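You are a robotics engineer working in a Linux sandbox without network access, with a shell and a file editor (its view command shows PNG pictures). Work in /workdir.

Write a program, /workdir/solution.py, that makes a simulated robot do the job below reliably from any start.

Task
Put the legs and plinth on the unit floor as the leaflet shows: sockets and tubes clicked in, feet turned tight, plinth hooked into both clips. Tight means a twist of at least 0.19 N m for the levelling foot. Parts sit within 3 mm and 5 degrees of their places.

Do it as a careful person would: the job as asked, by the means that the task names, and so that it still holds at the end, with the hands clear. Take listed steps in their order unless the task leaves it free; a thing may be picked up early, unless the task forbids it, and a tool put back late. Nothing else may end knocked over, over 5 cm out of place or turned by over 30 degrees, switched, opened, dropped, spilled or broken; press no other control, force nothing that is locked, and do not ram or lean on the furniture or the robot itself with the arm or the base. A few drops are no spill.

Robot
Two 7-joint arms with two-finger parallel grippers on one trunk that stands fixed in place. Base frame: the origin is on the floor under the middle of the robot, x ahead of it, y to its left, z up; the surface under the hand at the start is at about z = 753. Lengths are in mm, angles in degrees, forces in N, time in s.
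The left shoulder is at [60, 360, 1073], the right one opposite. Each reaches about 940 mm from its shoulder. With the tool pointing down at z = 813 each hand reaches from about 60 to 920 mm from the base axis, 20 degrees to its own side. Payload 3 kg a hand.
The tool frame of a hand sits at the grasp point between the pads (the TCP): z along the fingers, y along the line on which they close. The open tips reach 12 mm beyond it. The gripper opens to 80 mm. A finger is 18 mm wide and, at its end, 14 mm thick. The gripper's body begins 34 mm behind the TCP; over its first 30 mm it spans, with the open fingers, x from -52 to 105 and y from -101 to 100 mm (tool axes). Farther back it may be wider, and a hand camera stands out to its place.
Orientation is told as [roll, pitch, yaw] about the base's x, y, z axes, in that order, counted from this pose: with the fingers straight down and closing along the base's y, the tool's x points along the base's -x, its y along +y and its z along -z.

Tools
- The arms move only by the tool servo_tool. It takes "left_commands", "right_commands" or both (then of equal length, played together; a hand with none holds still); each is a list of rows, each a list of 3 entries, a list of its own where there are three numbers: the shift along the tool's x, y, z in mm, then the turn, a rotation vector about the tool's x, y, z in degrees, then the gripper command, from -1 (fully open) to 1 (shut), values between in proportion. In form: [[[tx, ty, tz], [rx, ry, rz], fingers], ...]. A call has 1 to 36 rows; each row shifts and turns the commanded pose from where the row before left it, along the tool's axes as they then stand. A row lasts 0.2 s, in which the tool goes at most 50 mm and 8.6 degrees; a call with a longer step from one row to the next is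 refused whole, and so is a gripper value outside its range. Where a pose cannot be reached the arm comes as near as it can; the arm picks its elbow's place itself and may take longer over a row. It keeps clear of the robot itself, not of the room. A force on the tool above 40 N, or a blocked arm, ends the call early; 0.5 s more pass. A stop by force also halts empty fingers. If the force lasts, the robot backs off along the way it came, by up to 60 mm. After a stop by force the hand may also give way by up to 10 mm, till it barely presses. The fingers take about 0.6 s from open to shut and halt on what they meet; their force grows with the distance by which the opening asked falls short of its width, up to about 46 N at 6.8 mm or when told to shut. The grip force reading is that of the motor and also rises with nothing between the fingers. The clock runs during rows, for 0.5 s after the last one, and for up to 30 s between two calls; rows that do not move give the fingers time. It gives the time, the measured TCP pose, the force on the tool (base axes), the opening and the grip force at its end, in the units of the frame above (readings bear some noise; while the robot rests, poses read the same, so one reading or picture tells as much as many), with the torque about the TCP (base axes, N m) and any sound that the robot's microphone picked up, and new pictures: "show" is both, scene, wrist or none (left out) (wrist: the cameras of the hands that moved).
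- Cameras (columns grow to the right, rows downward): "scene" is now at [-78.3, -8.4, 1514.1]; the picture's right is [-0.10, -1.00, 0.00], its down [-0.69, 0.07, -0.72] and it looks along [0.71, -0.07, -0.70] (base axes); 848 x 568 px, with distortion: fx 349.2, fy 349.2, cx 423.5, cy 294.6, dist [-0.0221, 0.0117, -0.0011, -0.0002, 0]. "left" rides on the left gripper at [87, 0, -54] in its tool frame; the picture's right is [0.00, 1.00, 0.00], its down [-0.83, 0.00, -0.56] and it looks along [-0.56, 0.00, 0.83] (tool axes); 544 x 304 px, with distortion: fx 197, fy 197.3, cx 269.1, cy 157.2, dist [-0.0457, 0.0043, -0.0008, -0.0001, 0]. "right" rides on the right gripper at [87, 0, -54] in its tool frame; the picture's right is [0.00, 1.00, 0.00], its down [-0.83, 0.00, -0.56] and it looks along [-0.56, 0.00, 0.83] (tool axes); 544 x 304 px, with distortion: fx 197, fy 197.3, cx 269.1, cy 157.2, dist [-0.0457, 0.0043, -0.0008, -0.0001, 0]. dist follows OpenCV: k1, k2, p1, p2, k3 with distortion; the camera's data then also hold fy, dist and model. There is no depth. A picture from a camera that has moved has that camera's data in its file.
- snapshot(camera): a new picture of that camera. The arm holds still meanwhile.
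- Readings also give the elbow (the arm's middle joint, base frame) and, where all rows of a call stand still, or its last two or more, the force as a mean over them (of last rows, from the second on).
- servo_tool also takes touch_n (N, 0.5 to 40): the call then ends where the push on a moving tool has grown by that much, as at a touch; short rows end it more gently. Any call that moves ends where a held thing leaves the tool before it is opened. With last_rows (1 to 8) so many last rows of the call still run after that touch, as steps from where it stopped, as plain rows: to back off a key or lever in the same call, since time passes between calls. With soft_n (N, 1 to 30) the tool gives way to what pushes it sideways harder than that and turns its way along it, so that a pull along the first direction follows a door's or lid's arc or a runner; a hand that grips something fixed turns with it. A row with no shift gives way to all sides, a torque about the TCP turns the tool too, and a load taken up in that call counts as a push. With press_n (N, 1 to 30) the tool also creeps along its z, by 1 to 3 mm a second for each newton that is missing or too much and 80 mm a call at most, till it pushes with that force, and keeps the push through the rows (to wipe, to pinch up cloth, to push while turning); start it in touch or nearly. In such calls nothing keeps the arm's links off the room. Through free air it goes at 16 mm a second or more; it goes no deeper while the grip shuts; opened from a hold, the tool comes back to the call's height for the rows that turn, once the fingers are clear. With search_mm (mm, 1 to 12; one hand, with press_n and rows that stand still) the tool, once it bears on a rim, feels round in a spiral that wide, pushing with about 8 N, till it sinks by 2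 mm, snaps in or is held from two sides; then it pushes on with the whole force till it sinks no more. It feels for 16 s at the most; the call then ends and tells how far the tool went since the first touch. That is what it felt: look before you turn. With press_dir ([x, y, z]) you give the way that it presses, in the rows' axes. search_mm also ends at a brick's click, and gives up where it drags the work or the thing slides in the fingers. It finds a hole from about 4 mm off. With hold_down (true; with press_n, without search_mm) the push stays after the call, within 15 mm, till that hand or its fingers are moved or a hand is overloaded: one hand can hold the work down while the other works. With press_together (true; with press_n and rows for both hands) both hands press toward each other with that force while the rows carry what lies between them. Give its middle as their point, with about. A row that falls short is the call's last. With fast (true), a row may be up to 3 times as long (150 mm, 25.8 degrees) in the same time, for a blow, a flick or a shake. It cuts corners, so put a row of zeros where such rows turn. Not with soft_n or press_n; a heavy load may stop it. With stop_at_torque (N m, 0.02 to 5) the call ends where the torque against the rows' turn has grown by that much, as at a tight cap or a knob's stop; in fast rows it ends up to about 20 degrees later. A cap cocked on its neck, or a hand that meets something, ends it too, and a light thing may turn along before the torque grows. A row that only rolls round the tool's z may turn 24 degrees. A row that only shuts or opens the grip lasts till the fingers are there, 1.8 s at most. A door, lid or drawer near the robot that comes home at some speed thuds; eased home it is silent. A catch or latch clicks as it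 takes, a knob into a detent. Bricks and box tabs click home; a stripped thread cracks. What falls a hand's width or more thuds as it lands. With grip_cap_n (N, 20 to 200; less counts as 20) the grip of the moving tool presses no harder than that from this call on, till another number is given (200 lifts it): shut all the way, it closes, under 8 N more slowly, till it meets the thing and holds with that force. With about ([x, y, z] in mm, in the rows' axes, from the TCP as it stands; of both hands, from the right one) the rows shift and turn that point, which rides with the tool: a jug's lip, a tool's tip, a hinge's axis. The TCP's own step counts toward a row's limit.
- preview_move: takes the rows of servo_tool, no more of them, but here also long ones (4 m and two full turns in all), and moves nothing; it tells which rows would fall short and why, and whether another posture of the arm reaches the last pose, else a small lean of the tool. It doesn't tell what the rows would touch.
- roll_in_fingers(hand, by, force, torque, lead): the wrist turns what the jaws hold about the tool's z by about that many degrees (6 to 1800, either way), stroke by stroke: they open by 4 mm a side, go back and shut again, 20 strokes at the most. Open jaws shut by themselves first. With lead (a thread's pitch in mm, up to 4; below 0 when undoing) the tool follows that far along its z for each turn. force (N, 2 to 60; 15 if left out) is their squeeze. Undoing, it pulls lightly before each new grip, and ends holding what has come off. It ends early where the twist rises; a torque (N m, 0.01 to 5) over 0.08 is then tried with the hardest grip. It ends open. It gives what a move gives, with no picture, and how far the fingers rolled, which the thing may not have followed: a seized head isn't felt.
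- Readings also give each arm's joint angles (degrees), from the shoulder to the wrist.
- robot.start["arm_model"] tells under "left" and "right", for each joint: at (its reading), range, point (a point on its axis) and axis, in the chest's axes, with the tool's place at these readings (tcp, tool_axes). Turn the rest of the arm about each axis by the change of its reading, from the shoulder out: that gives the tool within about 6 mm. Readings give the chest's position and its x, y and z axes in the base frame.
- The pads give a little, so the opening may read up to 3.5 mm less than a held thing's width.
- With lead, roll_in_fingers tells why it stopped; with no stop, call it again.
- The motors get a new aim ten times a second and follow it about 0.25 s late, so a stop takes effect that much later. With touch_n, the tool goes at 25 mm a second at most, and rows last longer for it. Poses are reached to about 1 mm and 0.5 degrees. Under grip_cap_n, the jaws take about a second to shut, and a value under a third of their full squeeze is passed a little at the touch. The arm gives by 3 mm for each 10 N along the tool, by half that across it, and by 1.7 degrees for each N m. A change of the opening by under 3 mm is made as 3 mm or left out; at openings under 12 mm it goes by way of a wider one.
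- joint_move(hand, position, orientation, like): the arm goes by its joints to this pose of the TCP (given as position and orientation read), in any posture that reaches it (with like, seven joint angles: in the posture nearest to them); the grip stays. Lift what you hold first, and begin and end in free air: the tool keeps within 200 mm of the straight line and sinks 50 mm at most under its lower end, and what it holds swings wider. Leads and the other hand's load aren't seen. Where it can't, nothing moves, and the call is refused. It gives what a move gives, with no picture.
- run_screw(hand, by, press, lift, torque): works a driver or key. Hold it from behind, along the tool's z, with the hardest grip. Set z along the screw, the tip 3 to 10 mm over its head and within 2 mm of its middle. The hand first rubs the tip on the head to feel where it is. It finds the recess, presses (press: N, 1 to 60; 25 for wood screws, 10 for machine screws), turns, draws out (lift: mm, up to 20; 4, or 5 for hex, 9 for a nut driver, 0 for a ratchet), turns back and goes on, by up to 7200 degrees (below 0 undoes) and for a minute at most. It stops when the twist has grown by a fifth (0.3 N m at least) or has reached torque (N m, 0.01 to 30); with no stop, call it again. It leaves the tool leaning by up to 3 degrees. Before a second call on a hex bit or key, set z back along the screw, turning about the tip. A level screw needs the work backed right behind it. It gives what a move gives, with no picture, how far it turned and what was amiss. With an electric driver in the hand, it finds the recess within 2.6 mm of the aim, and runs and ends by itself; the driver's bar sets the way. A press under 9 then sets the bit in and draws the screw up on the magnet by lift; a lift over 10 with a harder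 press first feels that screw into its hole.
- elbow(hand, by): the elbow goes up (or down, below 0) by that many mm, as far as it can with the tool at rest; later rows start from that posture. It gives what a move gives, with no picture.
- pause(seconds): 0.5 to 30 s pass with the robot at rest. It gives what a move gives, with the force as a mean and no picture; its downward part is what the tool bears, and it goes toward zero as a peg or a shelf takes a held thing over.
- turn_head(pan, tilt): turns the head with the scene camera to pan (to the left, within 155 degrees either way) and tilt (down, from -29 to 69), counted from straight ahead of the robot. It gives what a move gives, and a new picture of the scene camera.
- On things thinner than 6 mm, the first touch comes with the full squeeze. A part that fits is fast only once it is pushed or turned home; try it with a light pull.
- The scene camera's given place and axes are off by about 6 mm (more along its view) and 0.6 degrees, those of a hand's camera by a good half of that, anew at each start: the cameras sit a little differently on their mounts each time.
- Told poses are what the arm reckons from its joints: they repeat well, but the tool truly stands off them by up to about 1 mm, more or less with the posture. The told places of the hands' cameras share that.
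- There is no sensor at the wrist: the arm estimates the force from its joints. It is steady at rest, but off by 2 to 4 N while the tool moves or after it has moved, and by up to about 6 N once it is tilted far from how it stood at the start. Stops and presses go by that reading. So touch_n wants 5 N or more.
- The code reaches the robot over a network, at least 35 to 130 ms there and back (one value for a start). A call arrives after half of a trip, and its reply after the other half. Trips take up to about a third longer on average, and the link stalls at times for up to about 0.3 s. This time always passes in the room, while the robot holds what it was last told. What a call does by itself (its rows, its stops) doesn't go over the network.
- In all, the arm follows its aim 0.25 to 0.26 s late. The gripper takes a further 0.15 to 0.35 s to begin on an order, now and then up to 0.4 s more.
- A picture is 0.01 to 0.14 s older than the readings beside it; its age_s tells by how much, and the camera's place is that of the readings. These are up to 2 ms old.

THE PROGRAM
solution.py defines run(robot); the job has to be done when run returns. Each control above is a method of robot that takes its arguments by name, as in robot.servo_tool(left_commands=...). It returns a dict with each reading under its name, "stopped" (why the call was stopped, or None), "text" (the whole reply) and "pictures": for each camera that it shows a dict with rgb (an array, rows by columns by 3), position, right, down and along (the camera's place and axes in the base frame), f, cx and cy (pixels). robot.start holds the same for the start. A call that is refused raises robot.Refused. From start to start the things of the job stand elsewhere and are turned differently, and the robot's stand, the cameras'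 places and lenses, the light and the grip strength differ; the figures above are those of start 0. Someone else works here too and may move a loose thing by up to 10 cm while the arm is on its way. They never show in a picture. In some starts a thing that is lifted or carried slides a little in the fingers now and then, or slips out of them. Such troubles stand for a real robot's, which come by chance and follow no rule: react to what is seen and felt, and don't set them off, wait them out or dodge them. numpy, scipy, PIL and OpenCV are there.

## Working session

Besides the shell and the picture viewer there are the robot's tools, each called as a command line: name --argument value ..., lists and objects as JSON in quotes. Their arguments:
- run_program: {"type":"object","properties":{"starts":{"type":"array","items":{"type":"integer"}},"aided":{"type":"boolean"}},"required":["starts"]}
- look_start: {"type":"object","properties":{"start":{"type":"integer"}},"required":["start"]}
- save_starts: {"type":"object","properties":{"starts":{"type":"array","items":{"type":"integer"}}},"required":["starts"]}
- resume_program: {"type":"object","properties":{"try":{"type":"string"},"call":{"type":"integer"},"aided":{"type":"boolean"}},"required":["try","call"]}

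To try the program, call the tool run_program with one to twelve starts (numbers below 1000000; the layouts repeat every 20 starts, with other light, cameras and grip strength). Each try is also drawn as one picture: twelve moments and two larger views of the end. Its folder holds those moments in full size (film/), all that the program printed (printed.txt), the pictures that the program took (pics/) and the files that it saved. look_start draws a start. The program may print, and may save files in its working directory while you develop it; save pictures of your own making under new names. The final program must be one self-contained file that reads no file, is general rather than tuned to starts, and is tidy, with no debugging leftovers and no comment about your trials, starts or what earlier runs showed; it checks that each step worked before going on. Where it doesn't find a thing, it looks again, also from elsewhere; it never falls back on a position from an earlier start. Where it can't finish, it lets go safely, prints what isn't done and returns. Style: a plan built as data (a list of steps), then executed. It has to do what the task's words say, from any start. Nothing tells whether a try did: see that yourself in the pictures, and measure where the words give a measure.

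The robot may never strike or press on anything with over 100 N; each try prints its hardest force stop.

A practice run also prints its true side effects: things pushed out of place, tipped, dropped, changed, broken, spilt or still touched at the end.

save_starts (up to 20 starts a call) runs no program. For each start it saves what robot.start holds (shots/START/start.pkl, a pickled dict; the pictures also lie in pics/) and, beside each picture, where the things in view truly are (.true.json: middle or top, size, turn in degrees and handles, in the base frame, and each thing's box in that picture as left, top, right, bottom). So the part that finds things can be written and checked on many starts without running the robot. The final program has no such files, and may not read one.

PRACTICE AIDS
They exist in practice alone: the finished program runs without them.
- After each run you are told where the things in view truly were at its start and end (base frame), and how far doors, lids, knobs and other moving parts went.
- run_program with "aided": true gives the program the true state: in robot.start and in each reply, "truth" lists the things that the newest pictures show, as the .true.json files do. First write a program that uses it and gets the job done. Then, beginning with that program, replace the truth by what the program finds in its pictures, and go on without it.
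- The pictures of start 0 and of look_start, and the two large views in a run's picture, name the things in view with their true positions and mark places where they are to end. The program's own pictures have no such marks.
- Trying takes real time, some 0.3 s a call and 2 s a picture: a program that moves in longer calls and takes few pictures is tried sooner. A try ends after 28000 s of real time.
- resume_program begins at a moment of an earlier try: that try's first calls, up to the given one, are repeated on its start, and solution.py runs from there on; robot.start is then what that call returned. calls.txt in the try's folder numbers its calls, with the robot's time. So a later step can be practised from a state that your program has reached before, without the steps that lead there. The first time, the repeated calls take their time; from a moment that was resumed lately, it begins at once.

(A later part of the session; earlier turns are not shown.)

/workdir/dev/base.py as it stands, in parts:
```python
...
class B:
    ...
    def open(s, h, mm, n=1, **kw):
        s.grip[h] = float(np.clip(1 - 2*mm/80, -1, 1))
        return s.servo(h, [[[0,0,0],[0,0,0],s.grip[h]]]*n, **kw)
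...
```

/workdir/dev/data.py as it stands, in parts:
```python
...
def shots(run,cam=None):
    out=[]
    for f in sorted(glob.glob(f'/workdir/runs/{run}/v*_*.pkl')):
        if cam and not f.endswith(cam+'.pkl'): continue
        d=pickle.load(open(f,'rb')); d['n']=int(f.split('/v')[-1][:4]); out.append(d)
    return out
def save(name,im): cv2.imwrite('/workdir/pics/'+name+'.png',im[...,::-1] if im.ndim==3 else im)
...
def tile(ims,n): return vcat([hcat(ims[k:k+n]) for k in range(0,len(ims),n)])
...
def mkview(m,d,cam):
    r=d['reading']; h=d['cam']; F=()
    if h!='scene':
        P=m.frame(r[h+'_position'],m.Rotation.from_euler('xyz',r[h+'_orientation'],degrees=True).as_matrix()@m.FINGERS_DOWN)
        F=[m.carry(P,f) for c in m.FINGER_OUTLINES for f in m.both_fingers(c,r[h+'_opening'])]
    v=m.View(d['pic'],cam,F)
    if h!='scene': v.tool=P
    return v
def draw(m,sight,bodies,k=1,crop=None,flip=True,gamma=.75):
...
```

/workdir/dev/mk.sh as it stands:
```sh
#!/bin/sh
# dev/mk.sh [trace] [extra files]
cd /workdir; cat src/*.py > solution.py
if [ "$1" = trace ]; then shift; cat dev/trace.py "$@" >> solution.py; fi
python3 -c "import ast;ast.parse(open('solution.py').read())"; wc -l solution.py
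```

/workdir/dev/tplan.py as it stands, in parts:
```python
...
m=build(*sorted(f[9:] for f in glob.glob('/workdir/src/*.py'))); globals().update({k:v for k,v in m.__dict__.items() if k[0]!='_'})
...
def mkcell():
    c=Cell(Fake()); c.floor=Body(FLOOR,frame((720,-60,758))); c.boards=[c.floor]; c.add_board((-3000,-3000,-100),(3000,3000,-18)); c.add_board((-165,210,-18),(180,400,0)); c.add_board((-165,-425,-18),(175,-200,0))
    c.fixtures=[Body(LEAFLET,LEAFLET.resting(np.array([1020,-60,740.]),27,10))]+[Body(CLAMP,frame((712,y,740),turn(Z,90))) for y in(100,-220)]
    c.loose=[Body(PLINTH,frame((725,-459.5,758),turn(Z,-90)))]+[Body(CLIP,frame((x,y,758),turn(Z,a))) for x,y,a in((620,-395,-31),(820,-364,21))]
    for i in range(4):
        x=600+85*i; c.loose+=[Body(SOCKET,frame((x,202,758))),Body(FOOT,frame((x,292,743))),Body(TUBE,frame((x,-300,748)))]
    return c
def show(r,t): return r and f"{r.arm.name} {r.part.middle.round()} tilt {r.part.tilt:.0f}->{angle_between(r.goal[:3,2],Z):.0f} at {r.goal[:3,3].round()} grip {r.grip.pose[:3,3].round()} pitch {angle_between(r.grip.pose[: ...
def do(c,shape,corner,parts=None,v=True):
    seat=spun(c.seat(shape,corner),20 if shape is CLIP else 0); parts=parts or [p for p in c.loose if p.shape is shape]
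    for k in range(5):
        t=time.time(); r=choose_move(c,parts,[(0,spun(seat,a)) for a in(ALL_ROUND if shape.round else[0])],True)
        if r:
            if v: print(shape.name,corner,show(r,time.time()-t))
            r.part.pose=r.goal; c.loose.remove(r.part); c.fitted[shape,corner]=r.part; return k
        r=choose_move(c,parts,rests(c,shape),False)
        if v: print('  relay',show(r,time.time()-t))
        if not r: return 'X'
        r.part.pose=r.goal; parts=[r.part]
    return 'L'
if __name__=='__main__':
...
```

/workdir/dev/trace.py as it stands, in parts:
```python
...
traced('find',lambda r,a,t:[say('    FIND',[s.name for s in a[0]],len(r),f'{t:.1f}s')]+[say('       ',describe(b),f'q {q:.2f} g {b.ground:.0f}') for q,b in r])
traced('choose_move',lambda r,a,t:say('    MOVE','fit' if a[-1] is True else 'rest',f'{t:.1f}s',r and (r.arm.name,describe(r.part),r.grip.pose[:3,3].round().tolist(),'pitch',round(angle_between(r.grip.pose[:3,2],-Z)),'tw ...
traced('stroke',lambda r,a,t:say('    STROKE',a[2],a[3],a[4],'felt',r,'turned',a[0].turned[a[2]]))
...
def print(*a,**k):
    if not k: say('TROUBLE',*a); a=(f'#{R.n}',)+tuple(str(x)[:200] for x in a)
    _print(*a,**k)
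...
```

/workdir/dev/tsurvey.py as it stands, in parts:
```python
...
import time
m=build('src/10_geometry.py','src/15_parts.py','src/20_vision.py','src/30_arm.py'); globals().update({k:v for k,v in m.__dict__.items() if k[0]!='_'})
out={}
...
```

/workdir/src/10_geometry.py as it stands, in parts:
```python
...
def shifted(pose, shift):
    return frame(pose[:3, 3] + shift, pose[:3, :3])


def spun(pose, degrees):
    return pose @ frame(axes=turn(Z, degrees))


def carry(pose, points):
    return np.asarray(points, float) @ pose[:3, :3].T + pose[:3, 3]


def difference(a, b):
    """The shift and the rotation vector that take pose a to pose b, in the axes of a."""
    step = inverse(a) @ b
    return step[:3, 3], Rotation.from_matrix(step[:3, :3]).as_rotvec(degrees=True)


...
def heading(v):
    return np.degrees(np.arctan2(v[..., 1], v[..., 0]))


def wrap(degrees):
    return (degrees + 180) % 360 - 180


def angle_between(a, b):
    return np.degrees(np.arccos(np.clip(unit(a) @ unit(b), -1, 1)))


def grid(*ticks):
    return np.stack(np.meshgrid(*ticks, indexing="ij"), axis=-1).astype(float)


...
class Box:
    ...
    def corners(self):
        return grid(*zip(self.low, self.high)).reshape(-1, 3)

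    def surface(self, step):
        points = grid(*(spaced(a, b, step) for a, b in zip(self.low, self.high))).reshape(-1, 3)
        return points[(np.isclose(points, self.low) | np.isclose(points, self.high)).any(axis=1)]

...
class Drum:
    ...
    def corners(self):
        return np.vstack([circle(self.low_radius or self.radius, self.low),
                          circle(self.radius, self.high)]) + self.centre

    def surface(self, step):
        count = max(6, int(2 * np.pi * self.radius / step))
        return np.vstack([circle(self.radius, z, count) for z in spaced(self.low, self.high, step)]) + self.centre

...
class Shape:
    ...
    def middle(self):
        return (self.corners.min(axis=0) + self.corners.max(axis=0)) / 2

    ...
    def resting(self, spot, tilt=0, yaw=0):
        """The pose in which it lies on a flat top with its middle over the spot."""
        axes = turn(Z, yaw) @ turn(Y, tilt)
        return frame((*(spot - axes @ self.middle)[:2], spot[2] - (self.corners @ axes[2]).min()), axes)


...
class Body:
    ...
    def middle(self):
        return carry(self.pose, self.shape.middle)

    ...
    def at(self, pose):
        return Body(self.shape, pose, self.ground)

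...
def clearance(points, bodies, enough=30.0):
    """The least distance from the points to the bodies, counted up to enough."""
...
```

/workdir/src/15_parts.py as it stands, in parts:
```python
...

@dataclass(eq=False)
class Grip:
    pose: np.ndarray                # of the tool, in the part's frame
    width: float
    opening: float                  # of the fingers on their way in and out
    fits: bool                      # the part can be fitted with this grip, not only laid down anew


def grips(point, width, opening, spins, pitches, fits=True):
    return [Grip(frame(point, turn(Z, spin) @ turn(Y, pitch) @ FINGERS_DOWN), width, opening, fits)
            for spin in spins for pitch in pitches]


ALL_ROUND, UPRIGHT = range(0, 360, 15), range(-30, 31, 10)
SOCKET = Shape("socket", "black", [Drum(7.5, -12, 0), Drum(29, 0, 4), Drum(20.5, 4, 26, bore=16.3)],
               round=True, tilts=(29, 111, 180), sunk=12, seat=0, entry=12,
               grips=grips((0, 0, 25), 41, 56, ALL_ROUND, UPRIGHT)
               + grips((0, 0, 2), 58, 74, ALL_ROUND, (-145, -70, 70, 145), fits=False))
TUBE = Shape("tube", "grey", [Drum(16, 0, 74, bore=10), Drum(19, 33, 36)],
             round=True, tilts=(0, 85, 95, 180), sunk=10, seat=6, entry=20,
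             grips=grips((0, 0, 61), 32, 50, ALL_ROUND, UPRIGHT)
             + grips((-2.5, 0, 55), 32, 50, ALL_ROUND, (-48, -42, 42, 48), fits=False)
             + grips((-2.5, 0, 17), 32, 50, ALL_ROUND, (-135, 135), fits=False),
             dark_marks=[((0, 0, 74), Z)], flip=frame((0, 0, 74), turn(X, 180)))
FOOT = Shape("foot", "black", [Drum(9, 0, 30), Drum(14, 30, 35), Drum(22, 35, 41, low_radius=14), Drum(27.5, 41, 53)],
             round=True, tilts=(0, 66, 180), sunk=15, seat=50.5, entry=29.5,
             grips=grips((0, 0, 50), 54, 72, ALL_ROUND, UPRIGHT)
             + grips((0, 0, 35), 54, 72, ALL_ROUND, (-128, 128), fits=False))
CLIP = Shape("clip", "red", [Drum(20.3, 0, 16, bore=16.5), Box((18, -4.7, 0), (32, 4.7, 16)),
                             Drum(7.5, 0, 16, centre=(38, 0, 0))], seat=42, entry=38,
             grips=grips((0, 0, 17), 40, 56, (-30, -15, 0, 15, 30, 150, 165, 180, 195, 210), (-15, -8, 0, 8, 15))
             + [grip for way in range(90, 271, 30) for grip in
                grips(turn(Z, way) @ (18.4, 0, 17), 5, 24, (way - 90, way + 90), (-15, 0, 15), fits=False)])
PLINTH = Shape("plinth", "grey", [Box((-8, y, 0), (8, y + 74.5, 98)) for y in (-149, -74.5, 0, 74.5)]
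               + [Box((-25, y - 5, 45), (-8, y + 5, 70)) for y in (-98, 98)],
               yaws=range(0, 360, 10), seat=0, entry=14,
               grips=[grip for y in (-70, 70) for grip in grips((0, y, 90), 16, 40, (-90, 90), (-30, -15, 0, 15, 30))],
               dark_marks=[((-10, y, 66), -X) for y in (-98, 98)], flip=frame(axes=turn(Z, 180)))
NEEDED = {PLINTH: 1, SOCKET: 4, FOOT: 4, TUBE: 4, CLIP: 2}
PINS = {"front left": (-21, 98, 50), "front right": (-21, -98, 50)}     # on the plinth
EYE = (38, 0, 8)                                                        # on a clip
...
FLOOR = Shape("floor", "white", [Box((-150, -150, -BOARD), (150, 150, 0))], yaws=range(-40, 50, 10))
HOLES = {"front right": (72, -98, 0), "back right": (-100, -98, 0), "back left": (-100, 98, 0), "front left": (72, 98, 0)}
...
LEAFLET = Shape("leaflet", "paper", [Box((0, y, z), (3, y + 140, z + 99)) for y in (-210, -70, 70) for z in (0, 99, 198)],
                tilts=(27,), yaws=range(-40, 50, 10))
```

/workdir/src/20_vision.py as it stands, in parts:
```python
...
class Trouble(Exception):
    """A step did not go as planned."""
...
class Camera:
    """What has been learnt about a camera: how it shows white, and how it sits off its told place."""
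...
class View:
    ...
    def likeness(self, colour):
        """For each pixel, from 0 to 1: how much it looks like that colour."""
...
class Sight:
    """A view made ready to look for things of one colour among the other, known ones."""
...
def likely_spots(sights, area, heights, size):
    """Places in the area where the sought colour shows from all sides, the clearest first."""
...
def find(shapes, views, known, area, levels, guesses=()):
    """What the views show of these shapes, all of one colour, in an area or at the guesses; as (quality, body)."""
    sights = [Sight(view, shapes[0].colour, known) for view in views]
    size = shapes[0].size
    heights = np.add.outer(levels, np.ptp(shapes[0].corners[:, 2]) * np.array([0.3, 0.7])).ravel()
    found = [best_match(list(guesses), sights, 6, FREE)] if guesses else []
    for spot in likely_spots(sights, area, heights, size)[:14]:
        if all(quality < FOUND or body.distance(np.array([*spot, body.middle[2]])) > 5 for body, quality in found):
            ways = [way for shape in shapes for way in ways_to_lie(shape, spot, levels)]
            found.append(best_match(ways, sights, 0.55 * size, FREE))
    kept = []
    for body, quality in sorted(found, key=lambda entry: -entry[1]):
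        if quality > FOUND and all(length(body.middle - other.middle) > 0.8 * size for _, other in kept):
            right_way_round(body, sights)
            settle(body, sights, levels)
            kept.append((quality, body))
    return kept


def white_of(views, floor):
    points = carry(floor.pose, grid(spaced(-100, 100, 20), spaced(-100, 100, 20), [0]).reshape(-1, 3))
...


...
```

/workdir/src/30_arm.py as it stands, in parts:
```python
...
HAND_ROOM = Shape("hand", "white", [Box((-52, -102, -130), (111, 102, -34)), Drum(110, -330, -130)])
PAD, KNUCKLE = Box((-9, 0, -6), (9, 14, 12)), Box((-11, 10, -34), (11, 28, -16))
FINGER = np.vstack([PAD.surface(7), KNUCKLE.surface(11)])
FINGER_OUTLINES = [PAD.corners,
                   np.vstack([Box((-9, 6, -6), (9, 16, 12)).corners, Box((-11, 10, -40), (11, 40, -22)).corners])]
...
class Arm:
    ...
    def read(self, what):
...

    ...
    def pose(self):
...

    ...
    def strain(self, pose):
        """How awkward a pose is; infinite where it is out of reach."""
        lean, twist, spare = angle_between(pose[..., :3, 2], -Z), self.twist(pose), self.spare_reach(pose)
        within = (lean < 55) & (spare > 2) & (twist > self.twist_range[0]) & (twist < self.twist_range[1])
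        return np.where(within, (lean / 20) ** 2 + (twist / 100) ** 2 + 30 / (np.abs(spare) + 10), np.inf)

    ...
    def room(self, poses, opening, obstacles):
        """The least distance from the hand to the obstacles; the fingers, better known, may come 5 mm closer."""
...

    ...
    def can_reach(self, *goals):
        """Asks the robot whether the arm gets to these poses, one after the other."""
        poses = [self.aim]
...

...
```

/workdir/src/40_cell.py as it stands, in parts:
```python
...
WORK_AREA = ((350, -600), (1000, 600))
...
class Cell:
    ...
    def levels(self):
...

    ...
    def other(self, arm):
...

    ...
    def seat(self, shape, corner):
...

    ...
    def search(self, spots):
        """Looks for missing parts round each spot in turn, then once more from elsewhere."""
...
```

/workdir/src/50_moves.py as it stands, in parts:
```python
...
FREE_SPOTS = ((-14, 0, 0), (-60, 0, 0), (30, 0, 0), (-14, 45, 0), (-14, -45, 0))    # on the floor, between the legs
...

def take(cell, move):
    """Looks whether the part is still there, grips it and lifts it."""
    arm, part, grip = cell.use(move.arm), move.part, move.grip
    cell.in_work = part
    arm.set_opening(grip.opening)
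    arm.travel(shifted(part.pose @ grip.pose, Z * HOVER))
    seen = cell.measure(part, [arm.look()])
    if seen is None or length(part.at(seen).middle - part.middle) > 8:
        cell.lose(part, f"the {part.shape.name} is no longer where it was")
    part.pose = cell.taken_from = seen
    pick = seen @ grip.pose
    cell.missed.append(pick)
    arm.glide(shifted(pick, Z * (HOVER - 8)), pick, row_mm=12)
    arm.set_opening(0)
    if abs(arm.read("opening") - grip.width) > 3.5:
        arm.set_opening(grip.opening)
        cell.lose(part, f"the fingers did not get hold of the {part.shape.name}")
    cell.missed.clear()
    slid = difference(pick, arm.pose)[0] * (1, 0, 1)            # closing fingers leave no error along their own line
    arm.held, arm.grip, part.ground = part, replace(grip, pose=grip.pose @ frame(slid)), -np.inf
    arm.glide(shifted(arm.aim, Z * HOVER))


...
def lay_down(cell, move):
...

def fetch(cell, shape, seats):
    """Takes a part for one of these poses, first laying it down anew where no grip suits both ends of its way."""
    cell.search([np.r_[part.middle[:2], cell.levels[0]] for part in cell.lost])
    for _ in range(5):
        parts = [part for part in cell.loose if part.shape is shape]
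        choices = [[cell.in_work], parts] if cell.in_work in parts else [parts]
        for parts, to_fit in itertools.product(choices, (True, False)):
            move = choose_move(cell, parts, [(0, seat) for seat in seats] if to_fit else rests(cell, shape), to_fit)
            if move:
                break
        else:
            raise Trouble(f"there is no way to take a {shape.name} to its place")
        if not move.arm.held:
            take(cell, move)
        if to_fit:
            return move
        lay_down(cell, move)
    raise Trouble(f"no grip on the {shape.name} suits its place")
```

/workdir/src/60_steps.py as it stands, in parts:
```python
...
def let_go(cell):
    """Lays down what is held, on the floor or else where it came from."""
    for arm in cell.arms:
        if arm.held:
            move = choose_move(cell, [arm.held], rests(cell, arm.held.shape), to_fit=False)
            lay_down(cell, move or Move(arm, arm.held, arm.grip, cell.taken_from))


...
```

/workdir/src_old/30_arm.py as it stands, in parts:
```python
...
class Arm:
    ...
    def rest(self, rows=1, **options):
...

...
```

View /workdir/pics/m1.png

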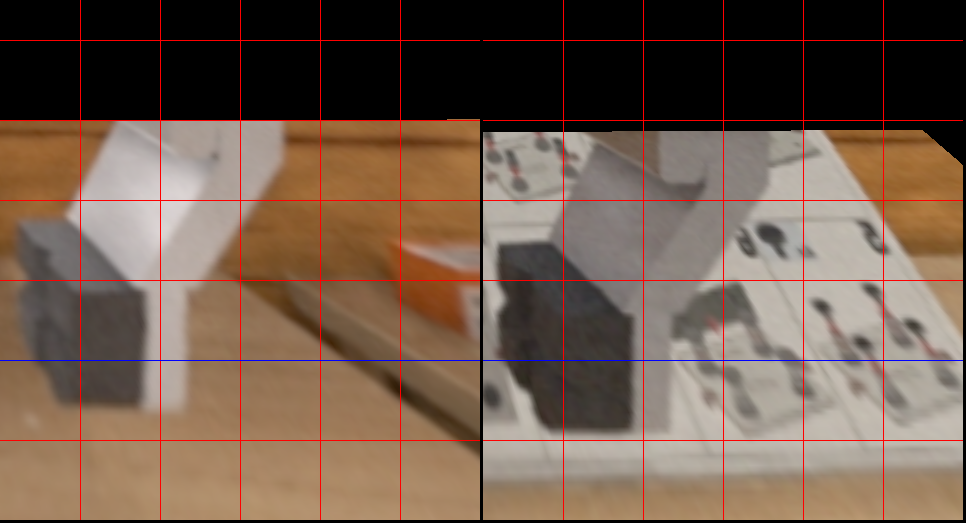

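```bash
cd /workdir && python3 - <<'E'
def sub(p,*pairs):
    s=open(p).read()
    for a,b in pairs:
        assert a in s,(p,a); s=s.replace(a,b)
    open(p,'w').write(s)
sub('src/30_arm.py',('''PAD, KNUCKLE = Box((-9, 0, -6), (9, 14, 12)), Box((-11, 10, -34), (11, 28, -16))
FINGER = np.vstack([PAD.surface(7), KNUCKLE.surface(11)])
''','''PAD = Box((-9, 0, -6), (9, 14, 12))
FINGER = np.vstack([PAD.surface(7), *(grid((-10, 0, 10), (outer - 8, outer), [z]).reshape(-1, 3)
                                      for outer, z in ((18, -12), (22, -17), (26, -23), (26, -32)))])
'''),('(spare > 2)','(spare > 0.5)'))
sub('src/15_parts.py',('for y in (-70, 70) for grip in grips((0, y, 90), 16, 40, (-90, 90), (-30, -15, 0, 15, 30))','for y in (-62, 62) for grip in grips((0, y, 94), 16, 28, (-90, 90), (-35, -30, 0, 30, 35))'))
sub('src/20_vision.py',('''    heights = np.add.outer(levels, np.ptp(shapes[0].corners[:, 2]) * np.array([0.3, 0.7])).ravel()
''','''    heights = np.add(levels, 0.45 * np.ptp(shapes[0].corners[:, 2]))
'''))
s=open('src/50_moves.py').read()
i=s.index('@dataclass\nclass Move'); j=s.index('def take(')
s=s[:i]+'''@dataclass
class Move:
    arm: Arm
    part: Body
    grip: Grip
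    goal: np.ndarray                                # the pose that the part is taken to
    fits: bool                                      # that pose is its place, not a rest on the floor

    def is_possible(self):
        pick = [] if self.arm.held else [self.part.pose @ self.grip.pose]
        return self.arm.can_reach(*pick, self.goal @ self.grip.pose)


def rests(cell, shape):
    """Poses on the floor in which a part can wait for a new grip, with their costs: the more upright the better."""
    return [(tilt / 3 + index / 2 + (0 if shape.round else abs(wrap(yaw)) / 15),
             shape.resting(spot, tilt, yaw + heading(cell.floor.pose[:3, 0])))
            for index, spot in enumerate(carry(cell.floor.pose, FREE_SPOTS)) for tilt in shape.tilts for yaw in ALL_ROUND]


def moves(cell, parts, others, seats=None):
    """The ways to take one of the parts to one of the seats, or else to a rest, that have room among the others.

    The least awkward ones come first."""
    goals = [(0, seat) for seat in seats] if seats else rests(cell, parts[0].shape)
    options, roomy = [], {}
    for arm, part in itertools.product(cell.arms, parts):
        usable = [arm.grip] if arm.held is part else [] if cell.other(arm).held is part else part.shape.grips
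        usable = [grip for grip in usable if grip.fits or not seats]
        holds = np.array([grip.pose for grip in usable]).reshape(-1, 4, 4)
        picks, puts = part.pose @ holds, np.array([pose for _, pose in goals]) @ holds[:, None]
        level = np.abs(picks[:, 2, 1]) < 0.2        # the fingers close level
        taking = np.where(arm.held is part, 0, np.where(level, arm.strain(picks), np.inf))
        costs = taking[:, None] + arm.strain(puts) + [cost for cost, _ in goals]
        options += [(costs[i, j], Move(arm, part, usable[i], goals[j][1], bool(seats)))
                    for i, j in np.argwhere(np.isfinite(costs))]

    def has_room(move, pose, bodies):
        key = (move.arm, move.grip.opening, pose.round(1).tobytes(), len(bodies))
        if key not in roomy:
            roomy[key] = move.arm.room([shifted(pose, Z * rise) for rise in (0, 18, 36, 60)], move.grip.opening, bodies) > 7
        return roomy[key]

    for _, move in sorted(options, key=lambda option: option[0]):
        part, pick = move.part, move.part.pose @ move.grip.pose
        bodies = [body for body in others if body is not part]
        can_take = move.arm.held is part or (has_room(move, pick, bodies + [part]) and
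                                             all(max(map(length, difference(pick, tried))) > 20 for tried in cell.missed))
        if can_take and has_room(move, move.goal @ move.grip.pose, bodies):
            if clearance(carry(move.goal, part.shape.surface), [body for body in bodies if body in cell.loose]) > 2:
                yield move


def choose_move(cell, parts, seats):
    """Straight to a seat if a grip suits both ends of the way; else to a rest from which one does; else to any rest."""
    others, leads_on = cell.boards + cell.things, {}

    def helps(move):
        key = move.goal.tobytes()
        if key not in leads_on:
            leads_on[key] = len(leads_on) < 40 and any(moves(cell, [move.part.at(move.goal)],
                                                             [body for body in others if body is not move.part], seats))
        return leads_on[key]

    for candidates in (moves(cell, parts, others, seats),
                       filter(helps, itertools.islice(moves(cell, parts, others), 400)),
                       moves(cell, parts, others)):
        move = next(filter(Move.is_possible, itertools.islice(candidates, 40)), None)
        if move:
            return move


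'''+s[j:]
i=s.index('def fetch(')
s=s[:i]+'''def fetch(cell, shape, seats):
    """Takes a part for one of these poses, if need be by way of rests on the floor, and returns its last move."""
    cell.search([np.r_[part.middle[:2], cell.levels[0]] for part in cell.lost])
    for _ in range(5):
        parts = [part for part in cell.loose if part.shape is shape]
        move = choose_move(cell, [cell.in_work], seats) if cell.in_work in parts else None
        if not move and not any(arm.held for arm in cell.arms):
            move = choose_move(cell, parts, seats)
        if not move:
            raise Trouble(f"there is no way to take a {shape.name} to its place")
        if not move.arm.held:
            take(cell, move)
        if move.fits:
            return move
        lay_down(cell, move)
    raise Trouble(f"no grip on the {shape.name} suits its place")

'''
open('src/50_moves.py','w').write(s)
sub('src/60_steps.py',('''            move = choose_move(cell, [arm.held], rests(cell, arm.held.shape), to_fit=False)
            lay_down(cell, move or Move(arm, arm.held, arm.grip, cell.taken_from))
''','''            back = Move(arm, arm.held, arm.grip, cell.taken_from, fits=False)
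            lay_down(cell, next(moves(cell, [arm.held], cell.boards + cell.things), back))
'''))
sub('dev/trace.py',("'fit' if a[-1] is True else 'rest'","r and ('fit' if r.fits else f'rest {r.goal[:3,3].round()} {angle_between(r.goal[:3,2],Z):.0f}')"))
s=open('dev/tplan.py').read()
i=s.index('        t=time.time(); r=choose_move'); j=s.index("    return 'L'")
s=s[:i]+'''        t=time.time(); r=choose_move(c,parts,[spun(seat,a) for a in(ALL_ROUND if shape.round else[0])])
        if v: print(shape.name,corner,r and r.fits,show(r,time.time()-t))
        if not r: return 'X'
        r.part.pose=r.goal; parts=[r.part]
        if r.fits: c.loose.remove(r.part); c.fitted[shape,corner]=r.part; return k
'''+s[j:]
open('dev/tplan.py','w').write(s)
E
cd dev; python3 tplan.py | grep -v "^socket\|^tube\|^foot"; python3 tsurvey.py 7 12 13 15 17 18 | grep leaf | cut -c1-100
cat > t1.py <<'E'
from tplan import *
import collections
rng=np.random.default_rng(0)
ORDER=[(sh,k) for sh,cs in((SOCKET,HOLES),(TUBE,HOLES),(CLIP,PINS),(FOOT,HOLES)) for k in cs]
for shape in(SOCKET,TUBE,CLIP,FOOT):
  for tilt in shape.tilts:
    res=[]; t=time.time()
    while len(res)<16:
        c=mkcell(); mine=[i for i,o in enumerate(ORDER) if o[0] is shape]; n=rng.choice(mine)
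        for sh,k in ORDER[:n]:
            p=next(p for p in c.loose if p.shape is sh); c.loose.remove(p); p.pose=c.seat(sh,k); c.fitted[sh,k]=p
        p=next(p for p in c.loose if p.shape is shape); a=rng.uniform(); xy=p.middle[:2]*a+(1-a)*c.seat(*ORDER[n])[:2,3]+rng.normal(0,30,2)
        for lv in(740,758):
            p.pose=shape.resting(np.r_[xy,lv],tilt,rng.uniform(0,360))
            if clearance(carry(p.pose,shape.surface),[b for b in c.boards+c.things if b is not p])>-.1: res.append(do(c,shape,ORDER[n][1],[p],False)); res[-1]=str(res[-1])+('b' if lv==740 else ''); break
    print(shape.name,tilt,' '.join(res),round(time.time()-t))
E
python3 t1.py
```

```text
clip front left False right [ 832. -359.  766.] tilt 0->0 at [694. -57. 758.] grip [-9. 16. 17.] pitch 15 twist [-47, 11] spare [20, 42] 0.4s
clip front left True left [706. -60. 766.] tilt 0->0 at [792.  38. 800.] grip [ 0.  0. 17.] pitch 8 twist [-35, -61] spare [64, 20] 0.0s
clip front right False right [ 631. -401.  766.] tilt 0->0 at [737. -60. 758.] grip [-16.  -9.  17.] pitch 15 twist [96, 90] spare [255, 81] 0.3s
clip front right True right [750. -60. 766.] tilt 0->0 at [ 792. -158.  800.] grip [ 0.  0. 17.] pitch 0 twist [24, -5] spare [60, 46] 0.0s
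plinth front True right [ 725. -451.  807.] tilt 0->0 at [851. -60. 758.] grip [  0. -62.  94.] pitch 30 twist [-14, -83] spare [279, 3] 0.0s
   leaflet [(np.float64(0.91), array([989., -37., 882.]), -6, np.float64(30.0))] [] 3.7
   leaflet [(np.float64(0.8), array([1018., -113.,  873.]), -3, np.float64(27.0))] [] 3.8
   leaflet [(np.float64(0.9), array([1022.,  -73.,  873.]), 2, np.float64(27.0))] [] 3.4
   leaflet [(np.float64(0.77), array([1063.,  -47.,  873.]), 13, np.float64(27.0))] [] 3.5
   leaflet [(np.float64(0.9), array([1032., -100.,  873.]), -3, np.float64(27.0))] [] 3.6
   leaflet [(np.float64(0.88), array([ 986., -175.,  882.]), 7, np.float64(29.0))] [] 3.4
socket 29 X 0 0 X 0 0 X 0 X 0 0 0 0 0 0 0 1
socket 111 L L X L X X L L X L X L Xb X L X 46
socket 180 L L L L L L L L L L L L L L L L 107
tube 0 0 0 0 0 0b 0 0 0 0 0b 0 0 0 0 0 0b 0
tube 85 Xb 1 X X X X L X 1 X X X X X X X 6
tube 95 X 1 X X X X 2 L X X X L 1 X X X 16
tube 180 L L 3b L X L L L L L L L L L L L 135
clip 0 0 0 0 0 0 X 0 0 0 0 0 0 0 0 0 0 1
foot 0 0 0 0 0 0b 0b 0 0 0 0 0 0 0b 0 0 0 0
foot 66 0 X 0 X X X X X X 0 X 1 0 X X X 1
foot 180 X X X X X X X X X X X X X X X X 5
```

```bash
cd /workdir/dev && cat > t1.py <<'E'
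from tplan import *
c=mkcell(); a=c.arms[1]
for shape,tilt in((SOCKET,29),(SOCKET,111),(SOCKET,180),(TUBE,85),(TUBE,95),(TUBE,0),(FOOT,66),(FOOT,180)):
    p=Body(shape,shape.resting(np.array([706,-60,758.]),tilt,90)); print(shape.name,tilt); seen=set()
    for g in shape.grips:
        P=p.pose@g.pose; lean=angle_between(P[:3,2],-Z); key=(g.pose[2,3],round(lean),P[2,0]>0,round(angle_between(g.pose[:3,2],-Z)))
        if abs(P[2,1])<.01 and lean<62 and key not in seen and not(g.fits and tilt==0):
            seen.add(key); print('   z',key[0],'pitch',key[3],'lean',key[1],'cam up' if key[2] else 'cam dn','floor',round(a.room([P],g.opening,c.boards),1),'self',round(a.room([P],g.opening,[p]),1))
E
python3 t1.py | grep -v "floor 30"
```

```text
socket 29
   z 25.0 pitch 30 lean 1 cam dn floor 28.8 self 11.1
   z 25.0 pitch 20 lean 9 cam up floor 27.7 self 11.6
   z 25.0 pitch 10 lean 19 cam up floor 26.7 self 12.5
   z 25.0 pitch 0 lean 29 cam up floor 26.1 self 12.7
   z 25.0 pitch 10 lean 39 cam up floor 26.0 self 12.5
   z 25.0 pitch 20 lean 49 cam up floor 26.3 self 11.6
   z 25.0 pitch 30 lean 59 cam up floor 15.6 self 11.1
   z 25.0 pitch 30 lean 59 cam dn floor -15.4 self 11.1
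   z 25.0 pitch 20 lean 49 cam dn floor -5.1 self 11.6
   z 25.0 pitch 10 lean 39 cam dn floor 5.0 self 12.5
   z 25.0 pitch 0 lean 29 cam dn floor 25.9 self 12.7
   z 25.0 pitch 10 lean 19 cam dn floor 26.7 self 12.5
   z 25.0 pitch 20 lean 9 cam dn floor 27.7 self 11.6
   z 25.0 pitch 30 lean 1 cam up floor 28.8 self 11.1
   z 2.0 pitch 70 lean 41 cam dn floor -9.0 self 6.2
   z 2.0 pitch 70 lean 41 cam up floor 5.9 self 6.2
socket 111
   z 2.0 pitch 145 lean 34 cam dn floor 7.2 self 13.1
   z 2.0 pitch 70 lean 41 cam up floor 17.8 self 6.2
   z 2.0 pitch 70 lean 41 cam dn floor -7.3 self 6.2
   z 2.0 pitch 145 lean 34 cam up floor 17.8 self 13.1
socket 180
   z 2.0 pitch 145 lean 35 cam up floor 14.0 self 13.1
   z 2.0 pitch 145 lean 35 cam dn floor 1.3 self 13.1
tube 85
   z 61.0 pitch 30 lean 55 cam up floor 5.7 self 14.0
   z 61.0 pitch 30 lean 55 cam dn floor -22.9 self 14.0
   z 55.0 pitch 48 lean 37 cam up floor 13.3 self 11.4
   z 55.0 pitch 42 lean 43 cam up floor 13.4 self 11.6
   z 55.0 pitch 42 lean 43 cam dn floor -5.2 self 11.6
   z 55.0 pitch 48 lean 37 cam dn floor -3.5 self 11.4
   z 17.0 pitch 135 lean 50 cam dn floor -14.9 self 11.1
   z 17.0 pitch 135 lean 50 cam up floor 10.4 self 11.1
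tube 95
   z 55.0 pitch 48 lean 47 cam up floor 10.3 self 11.4
   z 55.0 pitch 42 lean 53 cam up floor 6.8 self 11.6
   z 55.0 pitch 42 lean 53 cam dn floor -20.5 self 11.6
   z 55.0 pitch 48 lean 47 cam dn floor -9.0 self 11.4
   z 17.0 pitch 135 lean 40 cam dn floor -8.4 self 11.1
   z 17.0 pitch 135 lean 40 cam up floor 13.4 self 11.1
tube 0
   z 55.0 pitch 48 lean 48 cam dn floor 6.0 self 11.4
   z 55.0 pitch 42 lean 42 cam dn floor 17.9 self 11.6
foot 66
   z 50.0 pitch 30 lean 36 cam up floor 18.8 self 13.5
   z 50.0 pitch 20 lean 46 cam up floor 19.0 self 13.5
   z 50.0 pitch 10 lean 56 cam up floor 12.0 self 13.6
   z 50.0 pitch 10 lean 56 cam dn floor -17.3 self 13.6
   z 50.0 pitch 20 lean 46 cam dn floor -5.2 self 13.5
   z 50.0 pitch 30 lean 36 cam dn floor 4.0 self 13.5
   z 35.0 pitch 128 lean 62 cam dn floor -33.9 self 5.7
   z 35.0 pitch 128 lean 62 cam up floor -1.2 self 5.7
foot 180
   z 35.0 pitch 128 lean 52 cam up floor 6.0 self 5.7
   z 35.0 pitch 128 lean 52 cam dn floor -20.7 self 5.7
```

```bash
cd /workdir && dev/mk.sh trace
```

```text
1384 solution.py
```

run_program --starts '[0,1]' --aided true

```text
start 0: the program ran to its end; ended at 268 s after 1322 calls; force stops 0; side effects: none; picture: runs/014_start0/film.png
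truly, at the start (base frame, mm): plinth clip middle [699.0, -390.0, 766.0], turned -103.0 degrees; plinth clip middle [797.0, -378.0, 766.0], turned -102.0 degrees; plinth board middle [725.0, -451.0, 807.0], turned -180.0 degrees; leg socket middle [600.0, 202.0, 765.0], turned -90.0 degrees; leg tube middle [600.0, -300.0, 785.0], turned -90.0 degrees; levelling foot middle [600.0, 292.0, 769.0], turned -90.0 degrees; leg socket middle [685.0, 202.0, 765.0], turned -90.0 degrees; leg tube middle [685.0, -300.0, 785.0], turned -90.0 degrees; levelling foot middle [685.0, 292.0, 769.0], turned -90.0 degrees; leg socket middle [770.0, 202.0, 765.0], turned -90.0 degrees; leg tube middle [770.0, -300.0, 785.0], turned -90.0 degrees; levelling foot middle [770.0, 292.0, 769.0], turned -90.0 degrees; leg socket middle [855.0, 202.0, 765.0], turned -90.0 degrees; leg tube middle [855.0, -300.0, 785.0], turned -90.0 degrees; levelling foot middle [855.0, 292.0, 769.0], turned -90.0 degrees
truly, at the end (base frame, mm): plinth clip middle [699.0, -390.0, 766.0], turned -103.0 degrees; plinth clip middle [797.0, -378.0, 766.0], turned -102.0 degrees; plinth board middle [725.0, -451.0, 807.0], turned -180.0 degrees; leg socket middle [711.0, -61.0, 778.0], turned -26.0 degrees; leg tube middle [600.0, -300.0, 785.0], turned -90.0 degrees; levelling foot middle [600.0, 292.0, 769.0], turned -90.0 degrees; leg socket middle [685.0, 202.0, 765.0], turned -90.0 degrees; leg tube middle [685.0, -300.0, 785.0], turned -90.0 degrees; levelling foot middle [685.0, 292.0, 769.0], turned -90.0 degrees; leg socket middle [770.0, 202.0, 765.0], turned -90.0 degrees; leg tube middle [770.0, -300.0, 785.0], turned -90.0 degrees; levelling foot middle [770.0, 292.0, 769.0], turned -90.0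 degrees; leg socket middle [855.0, 202.0, 765.0], turned -90.0 degrees; leg tube middle [855.0, -300.0, 785.0], turned -90.0 degrees; levelling foot middle [855.0, 292.0, 769.0], turned -90.0 degrees
#354 Trying to click in the front right socket: there is no way to take a socket to its place.
#597 Trying to click in the front right socket: there is no way to take a socket to its place.
#839 Trying to click in the front right socket: there is no way to take a socket to its place.
#1081 Trying to click in the front right socket: there is no way to take a socket to its place.
#1321 Trying to click in the front right socket: there is no way to take a socket to its place.
#1322 Not done: click in the front right socket; click in the back right socket; click in the back left socket; click in the front left socket; click in the front right tube; click in the back right tube; c

start 1: the program ran to its end; ended at 263 s after 1322 calls; force stops 0; side effects: none; picture: runs/014_start1/film.png
truly, at the start (base frame, mm): plinth clip middle [629.0, -373.0, 766.0], turned -119.0 degrees; plinth clip middle [736.0, -373.0, 766.0], turned -84.0 degrees; plinth board middle [725.0, -451.0, 807.0], turned -180.0 degrees; leg socket middle [600.0, 202.0, 765.0], turned -90.0 degrees; leg tube middle [600.0, -300.0, 785.0], turned -90.0 degrees; levelling foot middle [600.0, 292.0, 769.0], turned -90.0 degrees; leg socket middle [685.0, 202.0, 765.0], turned -90.0 degrees; leg tube middle [685.0, -300.0, 785.0], turned -90.0 degrees; levelling foot middle [685.0, 292.0, 769.0], turned -90.0 degrees; leg socket middle [770.0, 202.0, 765.0], turned -90.0 degrees; leg tube middle [770.0, -300.0, 785.0], turned -90.0 degrees; levelling foot middle [770.0, 292.0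, 769.0], turned -90.0 degrees; leg socket middle [855.0, 202.0, 765.0], turned -90.0 degrees; leg tube middle [855.0, -300.0, 785.0], turned -90.0 degrees; levelling foot middle [855.0, 292.0, 769.0], turned -90.0 degrees
truly, at the end (base frame, mm): plinth clip middle [629.0, -373.0, 766.0], turned -119.0 degrees; plinth clip middle [736.0, -373.0, 766.0], turned -84.0 degrees; plinth board middle [725.0, -451.0, 807.0], turned -180.0 degrees; leg socket middle [707.0, -61.0, 778.0], turned -30.0 degrees; leg tube middle [600.0, -300.0, 785.0], turned -90.0 degrees; levelling foot middle [600.0, 292.0, 769.0], turned -90.0 degrees; leg socket middle [685.0, 202.0, 765.0], turned -90.0 degrees; leg tube middle [685.0, -300.0, 785.0], turned -90.0 degrees; levelling foot middle [685.0, 292.0, 769.0], turned -90.0 degrees; leg socket middle [770.0, 202.0, 765.0], turned -90.0 degrees; leg tube middle [770.0, -300.0, 785.0], turned -90.0 degrees; levelling foot middle [770.0, 292.0, 769.0], turned -90.0 degrees; leg socket middle [855.0, 202.0, 765.0], turned -90.0 degrees; leg tube middle [855.0, -300.0, 785.0], turned -90.0 degrees; levelling foot middle [855.0, 292.0, 769.0], turned -90.0 degrees
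#354 Trying to click in the front right socket: there is no way to take a socket to its place.
#597 Trying to click in the front right socket: there is no way to take a socket to its place.
#839 Trying to click in the front right socket: there is no way to take a socket to its place.
#1081 Trying to click in the front right socket: there is no way to take a socket to its place.
#1321 Trying to click in the front right socket: there is no way to take a socket to its place.
#1322 Not done: click in the front right socket; click in the back right socket; click in the back left socket; click in the front left socket; click in the front right tube; click in the back right tube; c
```

```bash
cd /workdir && grep -v "^  #.* [lr][0-9]* .*p=" runs/014_start0/log.txt | grep -v picture | cut -c1-170 | awk '/preview/{n++; if(n>8) next} {print}' | head -60
```

```text
STEP find the unit floor # 0
    FIND ['floor'] 1 0.4s
        floor [746.4, -57.6, 744.0] tilt 0 yaw 0.2 q 0.82 g 735
    CAL [720.39, -60.94, 756.02] 0.04
    FIND ['leaflet'] 0 0.3s
    FIND ['clamp'] 2 0.5s
        clamp [705.1, 97.3, 752.0] tilt 0 yaw 91.5 q 0.70 g 738
        clamp [704.2, -218.2, 752.0] tilt 0 yaw 91.8 q 0.64 g 738
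STEP find the parts # 40
    FIND ['plinth'] 1 1.9s
        plinth [725.7, -453.3, 805.0] tilt 0 yaw -90.1 ERR [0.7, -2.3, -2.0] ttilt 0 tyaw -90.0 q 0.65 g 756
    FIND ['plinth'] 0 1.9s
    FIND ['socket', 'foot'] 0 3.6s
    FIND ['socket', 'foot'] 8 4.6s
        socket [600.6, 202.4, 763.0] tilt 0 yaw -2.6 ERR [0.6, 0.4, -2.0] ttilt 0 q 0.91 g 756
        socket [685.6, 203.1, 763.0] tilt 0 yaw -0.4 ERR [0.6, 1.1, -2.0] ttilt 0 q 0.90 g 756
        foot [684.6, 292.5, 767.5] tilt 0 yaw -11.9 ERR [-0.4, 0.5, -1.5] ttilt 0 q 0.89 g 756
        socket [855.1, 203.1, 763.0] tilt 0 yaw 0.1 ERR [0.1, 1.1, -2.0] ttilt 0 q 0.89 g 756
        socket [770.3, 203.1, 763.0] tilt 0 yaw 2.3 ERR [0.3, 1.1, -2.0] ttilt 0 q 0.88 g 756
        foot [769.1, 292.7, 767.5] tilt 0 yaw 5.5 ERR [-0.9, 0.7, -1.5] ttilt 0 q 0.88 g 756
        foot [853.3, 292.8, 767.5] tilt 0 yaw 0.0 ERR [-1.7, 0.8, -1.5] ttilt 0 q 0.86 g 756
        foot [600.0, 292.3, 767.5] tilt 0 yaw -0.1 ERR [0.0, 0.3, -1.5] ttilt 0 q 0.84 g 756
    FIND ['tube'] 5 2.8s
        tube [600.8, -301.0, 783.0] tilt 0 yaw -2.1 ERR [0.8, -1.0, -2.0] ttilt 0 q 0.84 g 756
        tube [685.9, -301.1, 783.0] tilt 0 yaw 10.5 ERR [0.9, -1.1, -2.0] ttilt 0 q 0.80 g 756
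        tube [771.1, -301.4, 783.0] tilt 0 yaw 11.5 ERR [1.1, -1.4, -2.0] ttilt 0 q 0.80 g 756
        tube [856.3, -301.5, 783.0] tilt 0 yaw 8.1 ERR [1.3, -1.5, -2.0] ttilt 0 q 0.78 g 756
        tube [970.9, -243.2, 775.2] tilt 95 yaw -95.1 ERR [115.9, 56.8, -9.8] ttilt 0 q 0.58 g 756
    FIND ['tube'] 0 2.9s
    FIND ['clip'] 2 0.7s
        clip [797.0, -379.3, 764.0] tilt 0 yaw -11.9 ERR [0.0, -1.3, -2.0] ttilt 0 tyaw -12.0 q 0.80 g 756
        clip [699.7, -391.6, 764.0] tilt 0 yaw -12.4 ERR [0.7, -1.6, -2.0] ttilt 0 tyaw -13.0 q 0.71 g 756
    FIND ['clip'] 0 0.0s
STEP click in the front right socket # 59
  #60 preview right hand would fall short: row 7, 8, 9, 10 (row 7: the arm would meet the other arm; short by 21.0 mm and 1.0 degrees; another posture of the arm re
  #61 preview right hand would fall short: row 7, 8, 9 (row 7: the arm would meet the other arm; short by 21.0 mm and 1.0 degrees; another posture of the arm reache
  #62 preview right hand would fall short: row 7, 8, 9 (row 7: the arm would meet the other arm; short by 21.0 mm and 1.0 degrees; another posture of the arm reache
  #63 preview right hand would fall short: row 7, 8, 9, 10 (row 7: the arm would meet the other arm; short by 21.0 mm and 1.0 degrees; another posture of the arm re
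  #64 preview right hand would fall short: row 7, 8, 9 (row 7: the arm would meet the other arm; short by 21.0 mm and 1.0 degrees; another posture of the arm reache
  #65 preview right hand would fall short: row 7, 8, 9 (row 7: the arm would meet the other arm; short by 21.0 mm and 1.0 degrees; another posture of the arm reache
  #66 preview right hand would fall short: row 7, 8, 9, 10 (row 7: the arm would meet the other arm; short by 24.0 mm and 1.0 degrees; another posture of the arm re
  #67 preview right hand would fall short: row 7, 8, 9, 10 (row 7: the arm would meet the other arm; short by 24.0 mm and 1.0 degrees; another posture of the arm re
    MOVE rest [705. -64. 770.] 29 0.6s ('left', 'socket [600.6, 202.4, 763.0] tilt 0 yaw -2.6 ERR [0.6, 0.4, -2.0] ttilt 0', [0.0, 0.0, 25.0], 'pitch', 10, 'twists', [18,
    MATCH measure take socket [601.2, 202.2, 763.0] tilt 0 yaw -3.3 ERR [1.2, 0.2, -2.0] ttilt 0 q 0.84
    MOVE None 1.1s None
    MOVE None 1.3s None
TROUBLE Trying to click in the front right socket: there is no way to take a socket to its place.
    MOVE None 1.1s None
    MOVE None 1.4s None
TROUBLE Trying to click in the front right socket: there is no way to take a socket to its place.
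    MOVE None 1.0s None
    MOVE None 1.4s None
TROUBLE Trying to click in the front right socket: there is no way to take a socket to its place.
    MOVE None 1.1s None
    MOVE None 1.3s None
TROUBLE Trying to click in the front right socket: there is no way to take a socket to its place.
    MOVE None 1.0s None
    MOVE None 1.3s None
TROUBLE Trying to click in the front right socket: there is no way to take a socket to its place.
STEP let go # 1321
```

```bash
cd /workdir && grep preview runs/014_start0/log.txt | sed 's/.*preview //; s/row [0-9, ]*(row [0-9]*//; s/short by.*//' | sort | uniq -c; grep -n -A14 "MATCH measure take" runs/014_start0/log.txt | cut -c1-200 | head -18; cd dev; cat > t1.py <<'E'
from tplan import *
ims=[]
for run in('014_start0','014_start1'):
    d=shots(run,'scene')[0]; cam=Camera(); v=mkview(m,d,cam); px=v.rgb.reshape(-1,3); lo=px.min(1); cam.white=np.median(px[lo>np.percentile(lo,95)],0)
    floor=find([FLOOR],[v],[],WORK_AREA,[735])[0][1]; cam.white=white_of([v],floor); v.told=shifted(v.told,(720,-60,749)-floor.middle); floor.pose[:3,3]=720,-60,758
    S=Sight(v,'paper',[floor]); print(likely_spots([S],((820,-310),(1320,190)),[860],LEAFLET.size))
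    m.FOUND=0.1; Ls=find([LEAFLET],[v],[floor],((820,-310),(1320,190)),[740]); m.FOUND=.55; print([(round(q,2),b.middle.round(),b.tilt.round()) for q,b in Ls])
    ims.append(draw(m,S,[b for q,b in Ls],1,flip=False)); ims.append(np.repeat((S.likeness[:,250:600]*255).astype(np.uint8)[...,None],3,2))
save('m1',tile(ims,2))
E
python3 t1.py
```

```text
   1243 right hand would fall short: : the arm would meet the other arm; 
123:    MATCH measure take socket [601.2, 202.2, 763.0] tilt 0 yaw -3.3 ERR [1.2, 0.2, -2.0] ttilt 0 q 0.84
124-  #107 116.8 l5  p=[601.7,202.0,781.0] o=[0.2,-9.9,-33.4] F=[0.5,-1.0,-0.9] Mz=0.04 op=56.1 q467=[126.5,15.2,9.3] 
125-  #108 118.5 l1  p=[601.7,202.1,781.1] o=[0.3,-9.9,-33.4] F=[0.8,-0.5,-0.8] Mz=0.0 op=41.2 q467=[126.5,15.2,9.4] 
126-  #109 119.7 l3  p=[601.2,202.3,816.9] o=[0.3,-9.9,-33.4] F=[-0.4,-0.6,-1.7] Mz=-0.05 op=41.2 q467=[128.3,19.0,7.4] 
127-  #110 123.1 l13  p=[711.2,-53.8,827.1] o=[-14.5,14.9,29.3] F=[-1.1,0.0,-3.5] Mz=-0.02 op=41.2 q467=[70.3,49.6,59.3] 
128-  #111 124.0 l2  p=[711.6,-53.7,801.4] o=[-14.5,14.9,29.3] F=[0.3,-0.7,-1.3] Mz=0.06 op=41.2 q467=[69.1,48.1,58.6] 
129-  #112 125.5 l4 {'touch_n': 7} p=[711.3,-53.7,791.2] o=[-14.6,14.9,29.3] F=[1.2,-1.2,4.9] Mz=-0.13 op=41.2 q467=[68.6,47.3,58.2] 
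130-  #113 126.9 l1  p=[711.4,-53.4,791.1] o=[-14.5,15.0,29.3] F=[1.4,-0.8,-0.2] Mz=-0.12 op=56.1 q467=[68.4,47.6,58.3] 
131-  #114 127.9 l2  p=[710.9,-53.6,823.4] o=[-14.5,14.9,29.3] F=[0.4,0.6,-1.8] Mz=0.08 op=56.1 q467=[70.3,49.2,58.9] 
132-  #115 preview right hand would fall short: row 6, 7 (row 6: the arm would meet the other arm; short by 99.0 mm and 7.0 degrees; another posture of the arm reaches t
133-  #116 preview right hand would fall short: row 6, 7 (row 6: the arm would meet the other arm; short by 75.0 mm and 7.0 degrees; another posture of the arm reaches t
134-  #117 preview right hand would fall short: row 6, 7 (row 6: the arm would meet the other arm; short by 99.0 mm and 7.0 degrees; another posture of the arm reaches t
135-  #118 preview right hand would fall short: row 6, 7, 8 (row 6: the arm would meet the other arm; short by 99.0 mm and 7.0 degrees; another posture of the arm reache
136-  #119 preview right hand would fall short: row 6, 7 (row 6: the arm would meet the other arm; short by 75.0 mm and 7.0 degrees; another posture of the arm reaches t
137-  #120 preview right hand would fall short: row 6, 7, 8 (row 6: the arm would meet the other arm; short by 75.0 mm and 7.0 degrees; another posture of the arm reache
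[[1320. -310.]]
[(np.float64(0.26), array([1142., -176.,  872.]), np.float64(15.0))]
[[ 820.   -310.  ]
 [1038.75 -310.  ]]
[(np.float64(0.84), array([1002., -149.,  885.]), np.float64(29.0))]
```

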